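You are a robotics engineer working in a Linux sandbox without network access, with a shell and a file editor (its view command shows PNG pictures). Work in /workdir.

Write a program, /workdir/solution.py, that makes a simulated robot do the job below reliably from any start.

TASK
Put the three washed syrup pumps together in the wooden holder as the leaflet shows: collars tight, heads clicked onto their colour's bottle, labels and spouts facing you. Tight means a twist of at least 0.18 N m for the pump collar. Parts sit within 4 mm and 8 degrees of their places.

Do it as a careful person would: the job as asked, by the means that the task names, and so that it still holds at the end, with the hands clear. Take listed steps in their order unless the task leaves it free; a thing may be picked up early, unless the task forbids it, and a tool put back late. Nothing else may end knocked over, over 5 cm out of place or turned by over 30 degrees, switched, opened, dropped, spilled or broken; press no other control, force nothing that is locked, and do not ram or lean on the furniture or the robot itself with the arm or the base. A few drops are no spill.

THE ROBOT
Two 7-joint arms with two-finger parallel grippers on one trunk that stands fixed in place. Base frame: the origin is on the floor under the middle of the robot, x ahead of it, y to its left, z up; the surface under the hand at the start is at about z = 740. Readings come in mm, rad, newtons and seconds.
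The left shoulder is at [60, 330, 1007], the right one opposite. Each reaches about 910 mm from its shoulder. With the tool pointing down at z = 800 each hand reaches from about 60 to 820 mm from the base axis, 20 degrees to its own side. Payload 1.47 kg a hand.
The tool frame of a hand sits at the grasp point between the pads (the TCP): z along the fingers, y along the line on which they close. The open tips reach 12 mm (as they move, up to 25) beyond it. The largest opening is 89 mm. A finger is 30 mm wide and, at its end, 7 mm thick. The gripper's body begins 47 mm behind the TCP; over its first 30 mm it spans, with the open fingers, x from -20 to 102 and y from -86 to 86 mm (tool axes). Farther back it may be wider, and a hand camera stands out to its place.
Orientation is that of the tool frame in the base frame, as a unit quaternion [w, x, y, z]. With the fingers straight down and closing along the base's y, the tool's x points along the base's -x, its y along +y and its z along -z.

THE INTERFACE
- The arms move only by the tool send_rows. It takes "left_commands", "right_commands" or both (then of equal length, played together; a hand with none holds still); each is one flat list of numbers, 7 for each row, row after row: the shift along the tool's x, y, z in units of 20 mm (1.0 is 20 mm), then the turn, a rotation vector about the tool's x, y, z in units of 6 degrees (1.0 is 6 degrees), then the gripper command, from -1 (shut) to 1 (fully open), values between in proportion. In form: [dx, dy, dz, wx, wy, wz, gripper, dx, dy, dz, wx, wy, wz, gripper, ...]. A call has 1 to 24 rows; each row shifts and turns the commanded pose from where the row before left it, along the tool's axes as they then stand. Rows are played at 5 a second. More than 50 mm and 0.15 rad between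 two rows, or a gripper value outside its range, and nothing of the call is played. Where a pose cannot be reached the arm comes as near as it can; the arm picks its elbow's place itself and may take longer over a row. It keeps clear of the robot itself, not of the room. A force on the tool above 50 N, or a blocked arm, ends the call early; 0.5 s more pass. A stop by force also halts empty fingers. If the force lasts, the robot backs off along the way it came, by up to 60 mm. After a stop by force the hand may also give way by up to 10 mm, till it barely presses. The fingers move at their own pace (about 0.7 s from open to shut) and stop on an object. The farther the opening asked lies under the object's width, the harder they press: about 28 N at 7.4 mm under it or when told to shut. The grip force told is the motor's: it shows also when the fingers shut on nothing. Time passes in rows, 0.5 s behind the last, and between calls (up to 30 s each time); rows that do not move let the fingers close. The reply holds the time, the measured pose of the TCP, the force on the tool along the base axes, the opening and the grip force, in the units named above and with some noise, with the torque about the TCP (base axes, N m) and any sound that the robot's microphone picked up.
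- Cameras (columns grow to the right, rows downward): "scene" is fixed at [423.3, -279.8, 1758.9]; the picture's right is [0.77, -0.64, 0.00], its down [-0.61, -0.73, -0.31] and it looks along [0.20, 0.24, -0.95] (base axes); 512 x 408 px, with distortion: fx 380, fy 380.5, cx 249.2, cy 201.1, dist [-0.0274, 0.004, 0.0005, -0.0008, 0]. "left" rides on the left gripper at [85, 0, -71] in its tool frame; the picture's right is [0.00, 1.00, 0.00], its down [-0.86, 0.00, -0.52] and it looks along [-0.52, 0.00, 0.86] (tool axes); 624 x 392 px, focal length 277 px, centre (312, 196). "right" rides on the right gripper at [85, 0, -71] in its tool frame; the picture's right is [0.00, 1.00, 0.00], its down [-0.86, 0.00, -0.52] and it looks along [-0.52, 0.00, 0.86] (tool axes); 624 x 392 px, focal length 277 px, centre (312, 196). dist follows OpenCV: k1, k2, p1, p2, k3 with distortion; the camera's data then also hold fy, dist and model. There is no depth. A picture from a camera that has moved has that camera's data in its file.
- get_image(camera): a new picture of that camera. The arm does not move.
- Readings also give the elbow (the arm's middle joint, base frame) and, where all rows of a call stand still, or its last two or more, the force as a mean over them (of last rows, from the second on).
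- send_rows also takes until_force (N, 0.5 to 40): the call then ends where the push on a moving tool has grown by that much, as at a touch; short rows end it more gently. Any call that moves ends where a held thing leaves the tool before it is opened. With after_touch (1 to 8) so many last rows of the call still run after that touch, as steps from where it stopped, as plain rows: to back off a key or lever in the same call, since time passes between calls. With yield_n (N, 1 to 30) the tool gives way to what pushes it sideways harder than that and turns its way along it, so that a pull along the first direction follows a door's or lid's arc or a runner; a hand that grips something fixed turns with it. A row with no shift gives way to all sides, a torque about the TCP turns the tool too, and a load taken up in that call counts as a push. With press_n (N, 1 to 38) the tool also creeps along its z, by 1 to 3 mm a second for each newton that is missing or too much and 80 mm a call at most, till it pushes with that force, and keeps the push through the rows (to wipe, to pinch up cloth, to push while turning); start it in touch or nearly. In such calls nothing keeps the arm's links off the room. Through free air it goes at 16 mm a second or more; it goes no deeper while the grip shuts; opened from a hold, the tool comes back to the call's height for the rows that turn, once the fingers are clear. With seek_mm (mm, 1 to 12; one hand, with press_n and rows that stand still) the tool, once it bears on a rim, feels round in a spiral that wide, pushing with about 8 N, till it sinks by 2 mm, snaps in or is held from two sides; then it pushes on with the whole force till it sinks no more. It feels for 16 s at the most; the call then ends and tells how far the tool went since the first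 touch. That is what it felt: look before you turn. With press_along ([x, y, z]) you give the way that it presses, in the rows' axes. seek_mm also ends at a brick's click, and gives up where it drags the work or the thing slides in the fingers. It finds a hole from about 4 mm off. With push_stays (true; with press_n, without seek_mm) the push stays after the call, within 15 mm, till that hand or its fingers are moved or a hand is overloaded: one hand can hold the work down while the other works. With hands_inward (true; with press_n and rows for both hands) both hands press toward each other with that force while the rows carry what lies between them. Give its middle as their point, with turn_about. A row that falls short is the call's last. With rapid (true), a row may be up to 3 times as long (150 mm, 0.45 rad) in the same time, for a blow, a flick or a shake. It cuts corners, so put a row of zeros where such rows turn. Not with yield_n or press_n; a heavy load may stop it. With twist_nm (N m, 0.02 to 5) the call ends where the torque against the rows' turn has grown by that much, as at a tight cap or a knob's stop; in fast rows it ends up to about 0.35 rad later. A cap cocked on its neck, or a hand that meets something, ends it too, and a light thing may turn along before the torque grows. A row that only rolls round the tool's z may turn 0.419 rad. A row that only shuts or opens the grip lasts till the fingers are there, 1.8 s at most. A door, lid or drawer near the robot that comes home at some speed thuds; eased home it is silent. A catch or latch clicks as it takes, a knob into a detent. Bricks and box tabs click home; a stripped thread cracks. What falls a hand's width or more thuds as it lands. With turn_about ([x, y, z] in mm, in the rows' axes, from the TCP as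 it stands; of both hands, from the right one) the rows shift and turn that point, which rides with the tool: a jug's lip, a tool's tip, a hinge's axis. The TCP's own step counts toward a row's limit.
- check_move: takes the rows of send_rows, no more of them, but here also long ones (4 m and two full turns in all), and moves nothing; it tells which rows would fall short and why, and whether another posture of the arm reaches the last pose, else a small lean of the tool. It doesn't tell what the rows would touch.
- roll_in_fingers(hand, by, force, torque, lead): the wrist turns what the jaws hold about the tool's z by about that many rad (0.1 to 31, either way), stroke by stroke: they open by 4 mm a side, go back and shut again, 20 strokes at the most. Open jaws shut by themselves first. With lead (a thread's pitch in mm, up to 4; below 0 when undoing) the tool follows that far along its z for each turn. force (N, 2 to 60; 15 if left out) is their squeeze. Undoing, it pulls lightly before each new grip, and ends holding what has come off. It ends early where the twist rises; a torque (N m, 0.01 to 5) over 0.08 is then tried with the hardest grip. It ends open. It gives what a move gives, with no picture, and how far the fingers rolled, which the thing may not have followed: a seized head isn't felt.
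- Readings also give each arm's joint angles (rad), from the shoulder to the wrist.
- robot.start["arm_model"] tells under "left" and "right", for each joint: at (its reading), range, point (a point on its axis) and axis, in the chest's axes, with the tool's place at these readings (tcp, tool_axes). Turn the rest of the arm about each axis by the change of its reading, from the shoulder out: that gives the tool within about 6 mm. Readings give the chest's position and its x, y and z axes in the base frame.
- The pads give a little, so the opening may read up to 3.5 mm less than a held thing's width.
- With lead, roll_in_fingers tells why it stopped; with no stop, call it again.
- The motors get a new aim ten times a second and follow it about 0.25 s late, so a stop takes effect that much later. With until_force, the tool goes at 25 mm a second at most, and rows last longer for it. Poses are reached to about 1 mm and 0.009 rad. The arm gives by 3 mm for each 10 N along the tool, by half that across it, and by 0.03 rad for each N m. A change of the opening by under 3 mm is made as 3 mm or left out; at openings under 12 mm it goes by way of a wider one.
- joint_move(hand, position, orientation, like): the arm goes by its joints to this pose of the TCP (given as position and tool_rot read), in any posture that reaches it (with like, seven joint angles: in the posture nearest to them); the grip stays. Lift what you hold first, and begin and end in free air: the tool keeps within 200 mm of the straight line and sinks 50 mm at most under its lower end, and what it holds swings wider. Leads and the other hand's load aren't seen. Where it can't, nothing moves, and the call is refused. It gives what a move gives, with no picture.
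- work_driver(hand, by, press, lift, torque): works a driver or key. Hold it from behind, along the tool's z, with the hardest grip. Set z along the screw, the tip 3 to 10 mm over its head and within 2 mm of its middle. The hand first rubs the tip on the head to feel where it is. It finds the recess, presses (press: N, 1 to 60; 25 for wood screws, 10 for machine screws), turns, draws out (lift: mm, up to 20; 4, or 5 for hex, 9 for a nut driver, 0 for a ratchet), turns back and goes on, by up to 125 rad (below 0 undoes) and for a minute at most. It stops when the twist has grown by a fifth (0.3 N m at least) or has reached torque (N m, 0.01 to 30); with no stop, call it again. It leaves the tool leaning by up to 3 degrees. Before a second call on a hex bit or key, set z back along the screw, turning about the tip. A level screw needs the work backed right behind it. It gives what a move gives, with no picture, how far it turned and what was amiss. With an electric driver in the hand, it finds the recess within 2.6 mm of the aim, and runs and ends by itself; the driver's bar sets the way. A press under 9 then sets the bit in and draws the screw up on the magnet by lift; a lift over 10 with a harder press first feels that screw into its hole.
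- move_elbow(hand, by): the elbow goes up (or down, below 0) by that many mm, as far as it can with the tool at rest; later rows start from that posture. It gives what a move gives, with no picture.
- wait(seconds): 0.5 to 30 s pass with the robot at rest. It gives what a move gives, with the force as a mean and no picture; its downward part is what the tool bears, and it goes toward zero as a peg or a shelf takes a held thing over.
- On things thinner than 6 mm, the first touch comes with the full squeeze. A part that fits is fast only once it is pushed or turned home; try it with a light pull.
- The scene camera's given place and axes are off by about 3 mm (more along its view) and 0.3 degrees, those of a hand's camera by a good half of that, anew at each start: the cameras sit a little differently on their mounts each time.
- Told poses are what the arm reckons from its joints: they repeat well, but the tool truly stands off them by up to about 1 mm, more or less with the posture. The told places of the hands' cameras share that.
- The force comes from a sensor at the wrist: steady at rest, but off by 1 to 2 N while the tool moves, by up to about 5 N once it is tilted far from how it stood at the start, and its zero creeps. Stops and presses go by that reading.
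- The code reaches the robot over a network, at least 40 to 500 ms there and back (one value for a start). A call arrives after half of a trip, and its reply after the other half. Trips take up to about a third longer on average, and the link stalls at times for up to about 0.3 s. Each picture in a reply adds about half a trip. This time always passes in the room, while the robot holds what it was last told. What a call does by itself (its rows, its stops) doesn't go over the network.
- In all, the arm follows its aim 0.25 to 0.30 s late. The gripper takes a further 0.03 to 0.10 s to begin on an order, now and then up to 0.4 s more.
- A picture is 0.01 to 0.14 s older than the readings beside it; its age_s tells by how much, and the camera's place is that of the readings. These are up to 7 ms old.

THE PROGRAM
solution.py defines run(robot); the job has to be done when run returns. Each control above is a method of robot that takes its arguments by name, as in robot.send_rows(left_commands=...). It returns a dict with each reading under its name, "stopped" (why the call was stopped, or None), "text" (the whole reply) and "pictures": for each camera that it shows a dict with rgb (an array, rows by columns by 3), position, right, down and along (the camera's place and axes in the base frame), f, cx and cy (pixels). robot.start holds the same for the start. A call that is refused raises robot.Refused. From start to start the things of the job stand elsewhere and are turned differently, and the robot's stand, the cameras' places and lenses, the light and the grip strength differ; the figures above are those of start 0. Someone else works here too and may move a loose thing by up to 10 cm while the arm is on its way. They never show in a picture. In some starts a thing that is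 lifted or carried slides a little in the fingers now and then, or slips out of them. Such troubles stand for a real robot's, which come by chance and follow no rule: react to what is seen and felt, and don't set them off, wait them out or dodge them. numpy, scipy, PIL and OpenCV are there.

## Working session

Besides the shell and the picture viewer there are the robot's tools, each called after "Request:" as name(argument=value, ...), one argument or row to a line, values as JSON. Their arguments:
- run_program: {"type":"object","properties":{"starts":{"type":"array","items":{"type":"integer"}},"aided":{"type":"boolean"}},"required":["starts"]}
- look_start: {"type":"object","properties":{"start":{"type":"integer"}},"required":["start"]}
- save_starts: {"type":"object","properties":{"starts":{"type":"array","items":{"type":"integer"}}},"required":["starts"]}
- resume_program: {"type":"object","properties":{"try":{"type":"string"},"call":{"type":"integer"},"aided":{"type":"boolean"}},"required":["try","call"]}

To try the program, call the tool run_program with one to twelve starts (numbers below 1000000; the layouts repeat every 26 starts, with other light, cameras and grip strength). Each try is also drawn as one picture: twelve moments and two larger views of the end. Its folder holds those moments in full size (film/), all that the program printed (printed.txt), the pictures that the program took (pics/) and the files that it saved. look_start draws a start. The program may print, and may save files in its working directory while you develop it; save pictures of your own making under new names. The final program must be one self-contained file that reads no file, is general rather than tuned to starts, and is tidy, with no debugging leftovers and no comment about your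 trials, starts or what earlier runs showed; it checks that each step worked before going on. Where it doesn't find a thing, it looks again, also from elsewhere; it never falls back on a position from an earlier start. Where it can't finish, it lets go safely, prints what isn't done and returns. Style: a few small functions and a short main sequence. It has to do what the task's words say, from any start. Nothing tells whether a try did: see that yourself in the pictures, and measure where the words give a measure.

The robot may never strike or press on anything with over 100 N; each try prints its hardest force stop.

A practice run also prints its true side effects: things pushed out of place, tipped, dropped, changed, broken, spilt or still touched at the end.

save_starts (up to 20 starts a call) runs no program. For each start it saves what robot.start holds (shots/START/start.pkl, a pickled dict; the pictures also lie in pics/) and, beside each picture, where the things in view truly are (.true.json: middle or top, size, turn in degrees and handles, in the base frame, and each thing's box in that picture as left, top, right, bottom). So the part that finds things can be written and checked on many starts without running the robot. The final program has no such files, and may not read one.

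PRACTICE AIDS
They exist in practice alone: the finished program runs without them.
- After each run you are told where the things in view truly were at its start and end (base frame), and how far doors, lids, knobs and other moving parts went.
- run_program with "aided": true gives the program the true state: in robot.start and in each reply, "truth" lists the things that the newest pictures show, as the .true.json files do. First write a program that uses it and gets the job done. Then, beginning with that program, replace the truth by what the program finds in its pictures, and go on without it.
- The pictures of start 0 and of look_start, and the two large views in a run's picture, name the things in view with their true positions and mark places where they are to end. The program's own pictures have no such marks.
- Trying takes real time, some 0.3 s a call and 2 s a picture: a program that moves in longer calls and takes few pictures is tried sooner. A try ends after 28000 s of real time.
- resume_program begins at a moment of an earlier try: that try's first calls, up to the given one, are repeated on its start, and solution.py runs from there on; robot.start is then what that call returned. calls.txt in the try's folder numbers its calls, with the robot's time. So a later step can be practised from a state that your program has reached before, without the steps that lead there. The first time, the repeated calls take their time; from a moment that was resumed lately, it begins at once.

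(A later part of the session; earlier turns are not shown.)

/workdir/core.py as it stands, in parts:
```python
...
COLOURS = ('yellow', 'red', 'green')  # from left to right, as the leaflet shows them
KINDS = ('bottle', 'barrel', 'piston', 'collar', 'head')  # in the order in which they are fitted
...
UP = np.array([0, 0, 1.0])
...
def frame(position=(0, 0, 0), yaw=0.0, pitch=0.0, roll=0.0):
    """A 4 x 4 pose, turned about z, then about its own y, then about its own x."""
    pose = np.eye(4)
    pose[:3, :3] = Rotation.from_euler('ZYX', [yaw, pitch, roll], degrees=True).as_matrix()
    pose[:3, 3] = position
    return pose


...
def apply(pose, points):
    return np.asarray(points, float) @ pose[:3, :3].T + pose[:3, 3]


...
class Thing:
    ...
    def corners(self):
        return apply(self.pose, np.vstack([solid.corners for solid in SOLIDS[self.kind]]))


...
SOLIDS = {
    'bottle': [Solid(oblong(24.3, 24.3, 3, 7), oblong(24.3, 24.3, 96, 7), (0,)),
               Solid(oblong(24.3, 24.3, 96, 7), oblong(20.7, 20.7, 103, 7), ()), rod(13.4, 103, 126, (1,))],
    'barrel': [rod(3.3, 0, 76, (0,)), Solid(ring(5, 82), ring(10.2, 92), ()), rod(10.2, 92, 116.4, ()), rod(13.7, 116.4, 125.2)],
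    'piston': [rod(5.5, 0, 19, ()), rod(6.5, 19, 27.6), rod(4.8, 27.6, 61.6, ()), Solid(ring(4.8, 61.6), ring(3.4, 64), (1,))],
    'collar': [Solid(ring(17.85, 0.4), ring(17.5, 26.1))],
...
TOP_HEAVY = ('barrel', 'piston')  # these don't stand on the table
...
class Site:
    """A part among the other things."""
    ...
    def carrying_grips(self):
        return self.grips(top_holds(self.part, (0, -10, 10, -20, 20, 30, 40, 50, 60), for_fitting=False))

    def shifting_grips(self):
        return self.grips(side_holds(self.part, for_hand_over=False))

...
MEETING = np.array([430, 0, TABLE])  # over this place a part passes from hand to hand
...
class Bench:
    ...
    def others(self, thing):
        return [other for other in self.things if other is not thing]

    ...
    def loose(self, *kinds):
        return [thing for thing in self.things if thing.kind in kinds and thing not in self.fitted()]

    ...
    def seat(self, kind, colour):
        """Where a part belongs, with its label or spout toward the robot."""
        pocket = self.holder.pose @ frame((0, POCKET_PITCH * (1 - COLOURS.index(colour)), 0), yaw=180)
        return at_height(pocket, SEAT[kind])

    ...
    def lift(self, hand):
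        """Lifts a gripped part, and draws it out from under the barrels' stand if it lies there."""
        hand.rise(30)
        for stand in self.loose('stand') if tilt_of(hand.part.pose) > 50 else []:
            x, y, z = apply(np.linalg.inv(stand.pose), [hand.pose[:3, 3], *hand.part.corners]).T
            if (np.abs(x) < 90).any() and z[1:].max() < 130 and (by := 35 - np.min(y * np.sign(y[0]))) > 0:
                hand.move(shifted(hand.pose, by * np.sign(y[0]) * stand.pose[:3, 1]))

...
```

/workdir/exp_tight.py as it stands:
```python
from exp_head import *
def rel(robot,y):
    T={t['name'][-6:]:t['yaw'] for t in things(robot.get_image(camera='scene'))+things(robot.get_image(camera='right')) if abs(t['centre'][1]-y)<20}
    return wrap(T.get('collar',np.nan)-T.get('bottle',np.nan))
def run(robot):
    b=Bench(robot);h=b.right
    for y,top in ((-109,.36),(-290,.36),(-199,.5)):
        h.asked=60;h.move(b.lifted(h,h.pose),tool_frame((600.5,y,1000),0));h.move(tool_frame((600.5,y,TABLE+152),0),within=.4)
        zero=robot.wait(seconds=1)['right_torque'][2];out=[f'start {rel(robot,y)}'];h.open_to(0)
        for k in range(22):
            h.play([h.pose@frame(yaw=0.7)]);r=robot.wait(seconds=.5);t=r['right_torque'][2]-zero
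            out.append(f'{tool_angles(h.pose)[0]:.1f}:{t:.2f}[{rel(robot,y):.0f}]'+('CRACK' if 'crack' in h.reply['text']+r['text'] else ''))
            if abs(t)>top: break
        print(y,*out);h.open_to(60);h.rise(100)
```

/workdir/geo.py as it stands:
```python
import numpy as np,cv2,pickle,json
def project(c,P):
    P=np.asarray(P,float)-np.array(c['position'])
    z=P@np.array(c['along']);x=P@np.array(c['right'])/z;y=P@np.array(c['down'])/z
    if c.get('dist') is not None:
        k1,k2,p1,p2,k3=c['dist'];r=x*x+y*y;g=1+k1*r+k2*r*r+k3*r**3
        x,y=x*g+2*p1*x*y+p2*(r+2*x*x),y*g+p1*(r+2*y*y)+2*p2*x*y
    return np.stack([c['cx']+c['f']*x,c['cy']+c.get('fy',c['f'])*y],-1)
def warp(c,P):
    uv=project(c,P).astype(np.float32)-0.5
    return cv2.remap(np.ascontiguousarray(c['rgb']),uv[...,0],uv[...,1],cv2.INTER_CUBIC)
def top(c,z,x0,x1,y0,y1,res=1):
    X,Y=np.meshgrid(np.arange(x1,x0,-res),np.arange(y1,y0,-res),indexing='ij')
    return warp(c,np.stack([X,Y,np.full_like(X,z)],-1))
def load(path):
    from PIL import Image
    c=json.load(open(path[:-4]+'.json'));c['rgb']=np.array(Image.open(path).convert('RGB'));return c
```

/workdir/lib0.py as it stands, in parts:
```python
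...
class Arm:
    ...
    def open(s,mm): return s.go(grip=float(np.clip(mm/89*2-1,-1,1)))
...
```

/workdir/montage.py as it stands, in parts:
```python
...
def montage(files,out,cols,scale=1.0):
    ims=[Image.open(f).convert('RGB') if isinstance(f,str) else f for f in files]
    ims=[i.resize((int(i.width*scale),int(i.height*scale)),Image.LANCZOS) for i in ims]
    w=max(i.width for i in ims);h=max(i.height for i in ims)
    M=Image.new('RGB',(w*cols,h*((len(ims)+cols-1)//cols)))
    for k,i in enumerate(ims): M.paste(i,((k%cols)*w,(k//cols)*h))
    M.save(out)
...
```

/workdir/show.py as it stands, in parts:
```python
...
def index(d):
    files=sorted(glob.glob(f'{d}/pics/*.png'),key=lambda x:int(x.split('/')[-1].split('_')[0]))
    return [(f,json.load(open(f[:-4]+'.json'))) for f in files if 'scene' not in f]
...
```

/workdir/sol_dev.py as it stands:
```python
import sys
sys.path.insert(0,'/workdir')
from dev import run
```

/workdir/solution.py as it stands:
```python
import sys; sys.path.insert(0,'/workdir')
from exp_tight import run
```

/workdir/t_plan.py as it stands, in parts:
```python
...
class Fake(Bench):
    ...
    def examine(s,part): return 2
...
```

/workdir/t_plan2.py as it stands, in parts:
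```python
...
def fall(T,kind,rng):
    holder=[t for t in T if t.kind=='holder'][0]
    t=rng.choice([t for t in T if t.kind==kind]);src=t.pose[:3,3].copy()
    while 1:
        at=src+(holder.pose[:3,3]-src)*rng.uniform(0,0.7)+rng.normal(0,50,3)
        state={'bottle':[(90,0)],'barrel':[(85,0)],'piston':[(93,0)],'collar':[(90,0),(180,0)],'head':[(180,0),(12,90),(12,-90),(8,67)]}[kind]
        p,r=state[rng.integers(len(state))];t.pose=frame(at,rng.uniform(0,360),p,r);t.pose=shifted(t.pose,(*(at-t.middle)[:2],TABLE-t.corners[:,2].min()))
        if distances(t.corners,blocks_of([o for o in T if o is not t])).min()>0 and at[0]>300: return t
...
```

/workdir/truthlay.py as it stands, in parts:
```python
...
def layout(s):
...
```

```bash
cd /workdir && cat t_plan2.py truthlay.py; export OMP_NUM_THREADS=1 OPENBLAS_NUM_THREADS=1; (python t_plan2.py 0 26 > v/p0.txt &  python t_plan2.py 1 26 > v/p1.txt; wait); cat v/p0.txt v/p1.txt | cut -c1-150 | head -70
```

```text
"""Planner check: one part lies fallen at a random place near its way."""
from t_plan import *
def fall(T,kind,rng):
    holder=[t for t in T if t.kind=='holder'][0]
    t=rng.choice([t for t in T if t.kind==kind]);src=t.pose[:3,3].copy()
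    while 1:
        at=src+(holder.pose[:3,3]-src)*rng.uniform(0,0.7)+rng.normal(0,50,3)
        state={'bottle':[(90,0)],'barrel':[(85,0)],'piston':[(93,0)],'collar':[(90,0),(180,0)],'head':[(180,0),(12,90),(12,-90),(8,67)]}[kind]
        p,r=state[rng.integers(len(state))];t.pose=frame(at,rng.uniform(0,360),p,r);t.pose=shifted(t.pose,(*(at-t.middle)[:2],TABLE-t.corners[:,2].min()))
        if distances(t.corners,blocks_of([o for o in T if o is not t])).min()>0 and at[0]>300: return t
if __name__=='__main__':
  for s in range(int(sys.argv[1]),int(sys.argv[2]),2):
    out=[]
    for kind in KINDS:
        T=truthlay.layout(s);rng=np.random.default_rng(s*5+len(kind));b=Fake(T);b.relays=0;t0=time.time()
        for k in KINDS[:KINDS.index(kind)]:
            for t,c in zip(b.loose(k),COLOURS): t.pose=b.seat(k,c);b.pumps[c].append(t)
        t=fall(T,kind,rng);at=t.middle;tl=tilt_of(t.pose);near=distances(t.corners,blocks_of(b.others(t))).min()
        try: pick_up(b,t);out.append(f'{kind[:3]} {b.relays} {time.time()-t0:.0f}s')
        except Trouble as e: out.append(f'{kind} FAIL {at} tilt {tl:.0f} near {near:.0f} grips {len(Site(t,b.others(t)).shifting_grips())} {str(e)[:12]}')
    print(s,' | '.join(out),flush=True)
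import json,numpy as np,cv2,os
from core import Thing,frame,apply
import geo
def to_thing(t):
    n=t['name'];c=np.array(t['centre'],float);z0=t['foot_top_z'][0]
    kind={'peg board':'board','drying stand':'stand','piston holder':'rack'}.get(n,n.split()[-1])
    col={'vanilla':'yellow','cherry':'red','mint':'green','yellow':'yellow','red':'red','green':'green'}.get(n.split()[0])
    if kind in('board','stand','rack'): return Thing(kind,frame([c[0],c[1],740],t['yaw']))
    if kind not in('bottle','barrel','piston','collar','head'): return None
    P=frame(c,t['yaw']+90,0,180) if t['tilt']>170 else frame(c,t['yaw']-90)
    if kind=='head' and 2<t['tilt']<10: P=frame(c,t['yaw']-90,-t['tilt'])
    P[:3,3]=apply(P,(-18 if kind=='head' else 0,0,-t['size'][2]/2))
    th=Thing(kind,P,col);th.tilt=t['tilt'];return th
def holder_of(s):
    if os.path.exists('/workdir/holders.json'): return json.load(open('/workdir/holders.json'))[str(s%26)]
    best={}
    for cam in ('scene','right','left'):
        c=geo.load(f'/workdir/shots/{s}/pics/000_{cam}.png')
        for x in (450,500,550,600,650):
            for y in range(-400,101,50):
                X,Y=np.meshgrid(np.arange(-50,51,2.),np.arange(-150,151,2.),indexing='ij')
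                im=geo.warp(c,np.stack([X+x,Y+y,0*X+774],-1)).astype(float)
                m=(abs(X)<38)&(abs(Y)<134)&~((abs(X)<26)&(abs((Y+45)%90-45)<26))
                f=(im[...,0]-im[...,2]>40)&(im[...,1]>0.6*im[...,0])
                best[x,y]=best.get((x,y),0)+f[m].mean()-f[~m].mean()
    return max(best,key=best.get)
def layout(s):
    s%=26;T=[]
    for d in [s]+[k for k in range(s+26,400,26) if os.path.exists(f'/workdir/shots/{k}')]:
        for cam in ('scene','right','left'):
            for t in json.load(open(f'/workdir/shots/{d}/pics/000_{cam}.true.json'))['things']:
                th=to_thing(t)
                if th and not any(o.kind==th.kind and np.linalg.norm(o.pose[:2,3]-th.pose[:2,3])<10 for o in T): T.append(th)
    for k,sub in (('stand','barrel'),('rack','piston')):
        if not any(t.kind==k for t in T):
            P=np.array([t.pose[:2,3] for t in T if t.kind==sub]);d=P[0]-P[-1]
            T.append(Thing(k,frame([*P.mean(0),740],np.degrees(np.arctan2(d[1],d[0])))))
    if not any(t.kind=='board' for t in T):
        b=json.load(open('/workdir/boards.json')).get(str(s))
        if b: T.append(Thing('board',frame([b[0],b[1],740],b[2])))
    x,y=holder_of(s)
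    T+=[Thing('holder',frame([x,y,740])),Thing('leaflet',frame([x+255,y,740]))]
    return T
if __name__=='__main__':
    H={s:holder_of(s) for s in range(26)};json.dump(H,open('holders.json','w'));print(H)Traceback (most recent call last):
  File "/workdir/t_plan2.py", line 19, in <module>
    try: pick_up(b,t);out.append(f'{kind[:3]} {b.relays} {time.time()-t0:.0f}s')
         ~~~~~~~^^^^^
  File "/workdir/core.py", line 1528, in pick_up
    relay(bench, part, seat)
    ~~~~~^^^^^^^^^^^^^^^^^^^
  File "/workdir/core.py", line 1486, in relay
    bench.lift(hand)
    ~~~~~~~~~~^^^^^^
  File "/workdir/core.py", line 1280, in lift
    x, y, z = apply(np.linalg.inv(stand.pose), [hand.pose[:3, 3], *hand.part.corners]).T
                                                ^^^^^^^^^
AttributeError: 'FakeHand' object has no attribute 'pose'
Traceback (most recent call last):
  File "/workdir/t_plan2.py", line 19, in <module>
    try: pick_up(b,t);out.append(f'{kind[:3]} {b.relays} {time.time()-t0:.0f}s')
         ~~~~~~~^^^^^
  File "/workdir/core.py", line 1528, in pick_up
    relay(bench, part, seat)
    ~~~~~^^^^^^^^^^^^^^^^^^^
  File "/workdir/core.py", line 1486, in relay
    bench.lift(hand)
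    ~~~~~~~~~~^^^^^^
  File "/workdir/core.py", line 1280, in lift
    x, y, z = apply(np.linalg.inv(stand.pose), [hand.pose[:3, 3], *hand.part.corners]).T
                                                ^^^^^^^^^
AttributeError: 'FakeHand' object has no attribute 'pose'
```

```bash
cd /workdir && cat t_plan.py; cat t_why.py | head -30
```

```text
"""Planner check without the robot: parts are teleported."""
import sys,time,numpy as np,core,truthlay
from core import *
np.set_printoptions(precision=0,suppress=True)
class FakeHand:
    def __init__(s,side): s.side=side;s.part=None
    def rise(s,by): pass
    def let_go(s): s.part=None
class Fake(Bench):
    def __init__(s,T):
        s.things=T;s.holder=[t for t in T if t.kind=='holder'][0];s.pumps={c:[] for c in COLOURS};s.hands={k:FakeHand(k) for k in SHOULDER};s.right=s.hands['right'];s.left=s.hands['left'];s.log=[];s.bare=None
    def take(s,part,grip):
        h=s.hands[grip.side];h.part,h.grip=part,grip;P=part.pose@grip.offset;site=Site(part,s.others(part))
        room=clearance(grip.side,P,grip.opening,site.blocks,site.own);s.last=f'{part.kind[:3]}{(part.colour or " ")[0]}:{grip.side[0]} c{grip.cost:.0f} l{tool_angles(P)[1]:.0f} w{grip.width:.0f} r{room:.0f}'
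        if grip.cost>30 or room<7: s.log.append(s.last)
    def set_down(s,hand,pose): hand.part.pose=pose;hand.part=None;s.relays+=1
    def hand_over(s):
        part=s.left.part;s.left.part=None;s.right.part=part;s.right.grip=taking_grip(part.kind,s.left.grip);part.pose=MEETING;s.log.append('HO '+s.last)
        s.right.origin=frame(free_spots(s.others(part),MEETING[:3,3])[0],-tool_angles(s.right.grip.offset)[0])
    def examine(s,part): return 2
def insert(b,colour):
    p=b.right.part;seat=b.seat(p.kind,colour);c,t=Site(Thing(p.kind,seat),b.others(p)).best_turn(b.right.grip);assert c<np.inf;p.pose=seat
core.insert=insert
for n in ('click_on','tighten','inspect','find_label','straighten'): setattr(core,n,lambda *a:None)
def shuffle(T,rng):
    for _ in range(300):
        t=rng.choice([t for t in T if t.kind in('bottle','collar','head') and t.pose[2,3]<745]);a=rng.uniform(0,7);P=shifted(t.pose,rng.uniform(30,100)*np.array([np.cos(a),np.sin(a),0]))@frame(yaw=rng.uniform(-30,30))
        pts=apply(P,np.vstack([s.corners for s in SOLIDS[t.kind]]));pts[:,2]=741
        if distances(pts,blocks_of([o for o in T if o is not t])).min()>15 and 320<P[0,3]<850: t.pose=P;return
if __name__=='__main__':
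  for s in range(int(sys.argv[1]),int(sys.argv[2]),2):
    T=truthlay.layout(s);rng=np.random.default_rng(s)
    if s>=26:
        for _ in range(2): shuffle(T,rng)
    b=Fake(T);b.relays=0;t0=time.time()
    try: assemble(b);r='ok'
    except Trouble as e: r=f'FAIL {e} '+str([(t.kind,t.pose[:2,3]-b.holder.pose[:2,3],round(yaw_of(t.pose))) for t in b.loose(*KINDS)][-3:])
    print(s,r,b.relays,f'{time.time()-t0:.0f}s',' | '.join(b.log),flush=True)
from t_plan import *
s=int(sys.argv[1]);T=truthlay.layout(s);H=[t for t in T if t.kind=='holder'][0]
print('holder',H.pose[:2,3],[(t.kind[:3],t.pose[:2,3]-H.pose[:2,3],round(yaw_of(t.pose))) for t in T if t.kind in('head','stand','board','leaflet')])
part=min([t for t in T if t.kind=='head'],key=lambda t:np.linalg.norm(t.pose[:2,3]-H.pose[:2,3]-[float(x) for x in sys.argv[2:4]]))
O=[t for t in T if t is not part and t.kind!='bottle'];site=Site(part,O);out=[]
for side,lean,(point,width,yaws,cost) in product(SHOULDER,range(-20,61,10),holds_on('head',False)):
    for yaw in yaws:
        P=part.pose@grip_offset(point,yaw,lean,width);op=min(width+11,WIDE)
        fb=finger_balls(op);df=distances(apply(P,fb[:,:3]),site.blocks[1:])-fb[:,3:];db=distances(apply(P,BODY_BALLS[:,:3]),site.blocks)-BODY_BALLS[:,3:]
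        out.append((clearance(side,P,op,site.blocks,site.own),side,lean,round(tool_angles(P)[0]),width,'reach',round(reach_left(side,P)),round(reach_left(side,shifted(P,UP*site.rise))),'fing',round(df.min()),'body',round(db.min()),BODY_BALLS[np.argmin(db.min(1))]))
for o in sorted([o for o in out if o[6]>0],key=lambda o:-o[0])[:5]: print(round(o[0],1),*o[1:])
```

```bash
cd /workdir && python - <<'E'
s=open('t_plan.py').read()
s=s.replace("part.pose=MEETING;","part.pose=frame(MEETING+150*UP);").replace("MEETING[:3,3]","MEETING").replace("    def examine(","    def lift(s,hand): pass\n    def examine(")
open('t_plan.py','w').write(s)
E
cat > t_plan3.py <<'E'
"""Random falls: is there a grip? Draws the failures."""
from t_plan2 import *
import pickle,montage
from PIL import Image
def draw(t,O,text=''):
    im=np.full((240,240,3),200,np.uint8);c=t.middle
    px=lambda P:np.int32(np.column_stack([120-(P[:,1]-c[1])*.7,120-(P[:,0]-c[0])*.7]))
    for o in sorted(O,key=lambda o:o.corners[:,2].max())+[t]:
        for so in SOLIDS[o.kind]:
            col=(255,0,0) if o is t else {'holder':(200,150,80),'bottle':(110,50,20),'stand':(90,90,200),'rack':(250,250,250),'board':(250,250,220)}.get(o.kind,(40,40,40))
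            H=cv2.convexHull(px(apply(o.pose,so.corners)))
            cv2.polylines(im,[H],True,col,2) if o.kind in('stand','leaflet') else cv2.fillConvexPoly(im,H,col)
    cv2.putText(im,f'{c[0]:.0f},{c[1]:.0f} {text}',(3,12),0,.42,(0,0,0),1);cv2.rectangle(im,(0,0),(239,239),(0,0,0))
    return Image.fromarray(im)
def cases(kind,n):
    for s in range(n):
        T=truthlay.layout(s);rng=np.random.default_rng(s*5+len(kind));b=Fake(T);b.relays=0
        for k in KINDS[:KINDS.index(kind)]:
            for t,c in zip(b.loose(k),COLOURS): t.pose=b.seat(k,c);b.pumps[c].append(t)
        yield s,b,fall(T,kind,rng)
if __name__=='__main__':
    kind=sys.argv[1];ims=[];n=int(sys.argv[2]);t0=time.time()
    for s,b,t in cases(kind,n):
        O=b.others(t);site=Site(t,O)
        if not site.shifting_grips() and not (kind not in TOP_HEAVY and site.carrying_grips()): ims.append(draw(t,O,f'#{s}'))
    print(kind,len(ims),'of',n,'without grip',round(time.time()-t0));montage.montage(ims[:20],f'v/{kind}.png',5)
E
export OMP_NUM_THREADS=1 OPENBLAS_NUM_THREADS=1; python t_plan3.py barrel 52 & python t_plan3.py piston 52; wait
```

```text
barrel 21 of 52 without grip 69
piston 17 of 52 without grip 80
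```

View /workdir/v/barrel.png

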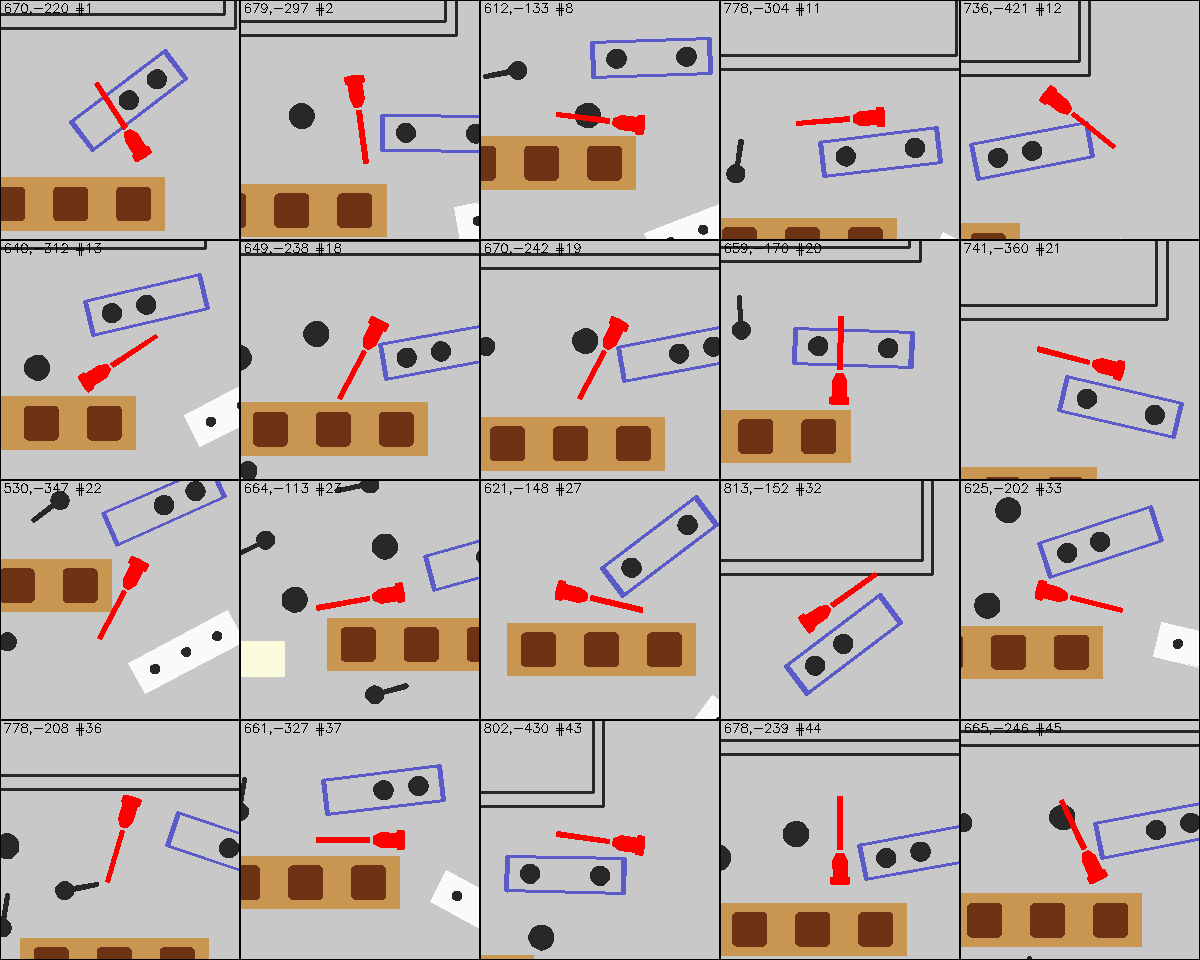

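```bash
cd /workdir && for d in runs/02[25]_start3{15,18,20,23}; do [ -f $d/log.txt ] || continue; echo == $d; grep -E 'open 0 |slipped|s\] (insert|set_down|hand_over)' $d/log.txt | grep -B2 'slipped' | grep -v '^--' | sed -E 's/ +/ /g;s/F \[.*//' | cut -c1-80 | tr '\n' ';' | sed 's/fingers;/\n/g'; done; cat exp_drop.py | head -40
```

```text
== runs/022_start315
[44 94s] open 0 -> 49.9 [636.4 47.6 832.8] ;[45 95s] set_down left [355. 0.8 740. ];[46 98s] TROUBLE the bottle slipped out of the 
== runs/022_start318
[535 1167s] open 0 -> 27.6 [455.9 150.4 768.4] ;[536 1168s] insert green;[537 1170s] TROUBLE the head slipped out of the 
== runs/025_start318
== runs/022_start320
[157 310s] open 0 -> 50.4 [405.6 26.8 833.4] ;[158 311s] insert yellow;[159 313s] TROUBLE the bottle slipped out of the 
== runs/025_start320
[302 524s] open 0 -> 35.7 [655.6 184.9 768. ] ;[303 525s] set_down left [405. 174.9 740. ];[308 534s] TROUBLE the collar slipped out of the 
[581 1309s] open 0 -> 27.5 [404.4 199.7 768. ] ;[582 1311s] insert red;[616 1348s] TROUBLE the head slipped out of the 
[810 1732s] open 0 -> 17.6 [372.4 -9.5 779.7] ;[811 1733s] hand_over;[812 1736s] TROUBLE the head slipped out of the 
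[932 1976s] open 0 -> 18.1 [431. 177.5 779.3] ;[933 1977s] hand_over;[939 1985s] TROUBLE the head slipped out of the 
== runs/022_start323
[349 664s] open 0 -> 34.8 [606.8 -24.8 767.9] ;[350 665s] insert red;[351 666s] TROUBLE the collar slipped out of the 
[389 721s] insert red;[459 810s] set_down right [597.8 47.4 741.5];[466 818s] TROUBLE the collar slipped out of the 
[629 1215s] open 0 -> 27.6 [515.2 -38.4 781. ] ;[630 1217s] insert red;[631 1218s] TROUBLE the head slipped out of the 
== runs/025_start323
[46 84s] open 0 -> 50.0 [663.2 -65.4 832.9] ;[47 85s] insert red;[48 87s] TROUBLE the bottle slipped out of the 
[386 658s] open 0 -> 50.4 [ 453.9 -322.5 832.4] ;[387 659s] insert green;[388 663s] TROUBLE the bottle slipped out of the 
[566 996s] open 0 -> 50.8 [ 449.9 -84.5 1139.1] ;[573 1006s] set_down right [ 330. -499.6 740. ];[580 1017s] TROUBLE the bottle slipped out of the 
[810 1424s] open 0 -> 26.8 [ 723.7 -311.5 897.8] ;[811 1425s] insert green;[812 1428s] TROUBLE the barrel slipped out of the 
"""practice only: drops one part of each kind, and keeps views and truth"""
import sys,pickle,numpy as np
sys.path.insert(0,'/workdir')
import dev,core
from core import *
def run(robot):
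    r,say=dev.install(robot)
    rng=np.random.default_rng(int(abs(robot.start['right_joint angles'][0]*1e5+robot.start['pictures']['scene']['rgb'].astype(int).sum()))%100000)
    b=Bench(r)
    for h in b.hands.values(): h.take_posture(PARK[h.side])
    b.survey()
    dropped=[]
    for kind in ('head','head','collar','piston','barrel','bottle'):
        parts=[p for p in b.loose(kind) if Site(p,b.others(p)).grips(False)]
        if not parts: continue
        p=parts[rng.integers(len(parts))]
        seat=b.seat(kind,p.colour or 'red')
        g=fitting_grip(p,seat,b.others(p)) or Site(p,b.others(p)).grips(False)[0]
        h=b.hands[g.side]
        try:
            b.take(p,g);h.rise(30)
            top=travel_height(b.others(p));goal=seat@g.offset if g.side=='right' else tool_frame((450,0,800),0)
            start,end=(shifted(q,UP*max(0,top-h.lowest(q))) for q in (h.pose,goal))
            path=line(h.side,h.pose,start)+line(h.side,start,end)
            n=min(len(path)-1,int(rng.choice([1,2,3,4,5,6,8,11])))
            poses=path[:n+2];steps=[np.linalg.inv(a)@c for a,c in zip([h.pose]+poses,poses)]
            rows=[[*s[:3,3]/20,*Rotation.from_matrix(s[:3,:3]).as_rotvec(degrees=True)/6,-1 if k<n else 2*(g.width+8)/WIDE-1] for k,s in enumerate(steps)]
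            h.part=None;h.reply=r.send_rows(**{h.side+'_commands':np.ravel(rows).tolist()});h.asked=WIDE
            say('dropped',kind,'row',n,h.pose[:3,3])
            b.things.remove(p);dropped.append((kind,p.colour));h.open_to(WIDE)
        except Trouble as e:
            say('T',e);h.part=None;h.open_to(WIDE)
            if 'slipped' in str(e) or 'not where' in str(e): b.things.remove(p);dropped.append((kind,p.colour))
    views=b.look_over()+b.look_over()
    truth=r.get_image(camera='scene').get('truth')
    for v in views: v.hsv=None;v.rgb=v.rgb.astype(np.float16)
    pickle.dump((b.things,views,dropped,truth),open('drop.pkl','wb'))
```

```bash
cd /workdir && cp sol_dev.py solution.py && echo '[]' > inject.json
```

```text
(no output)
```

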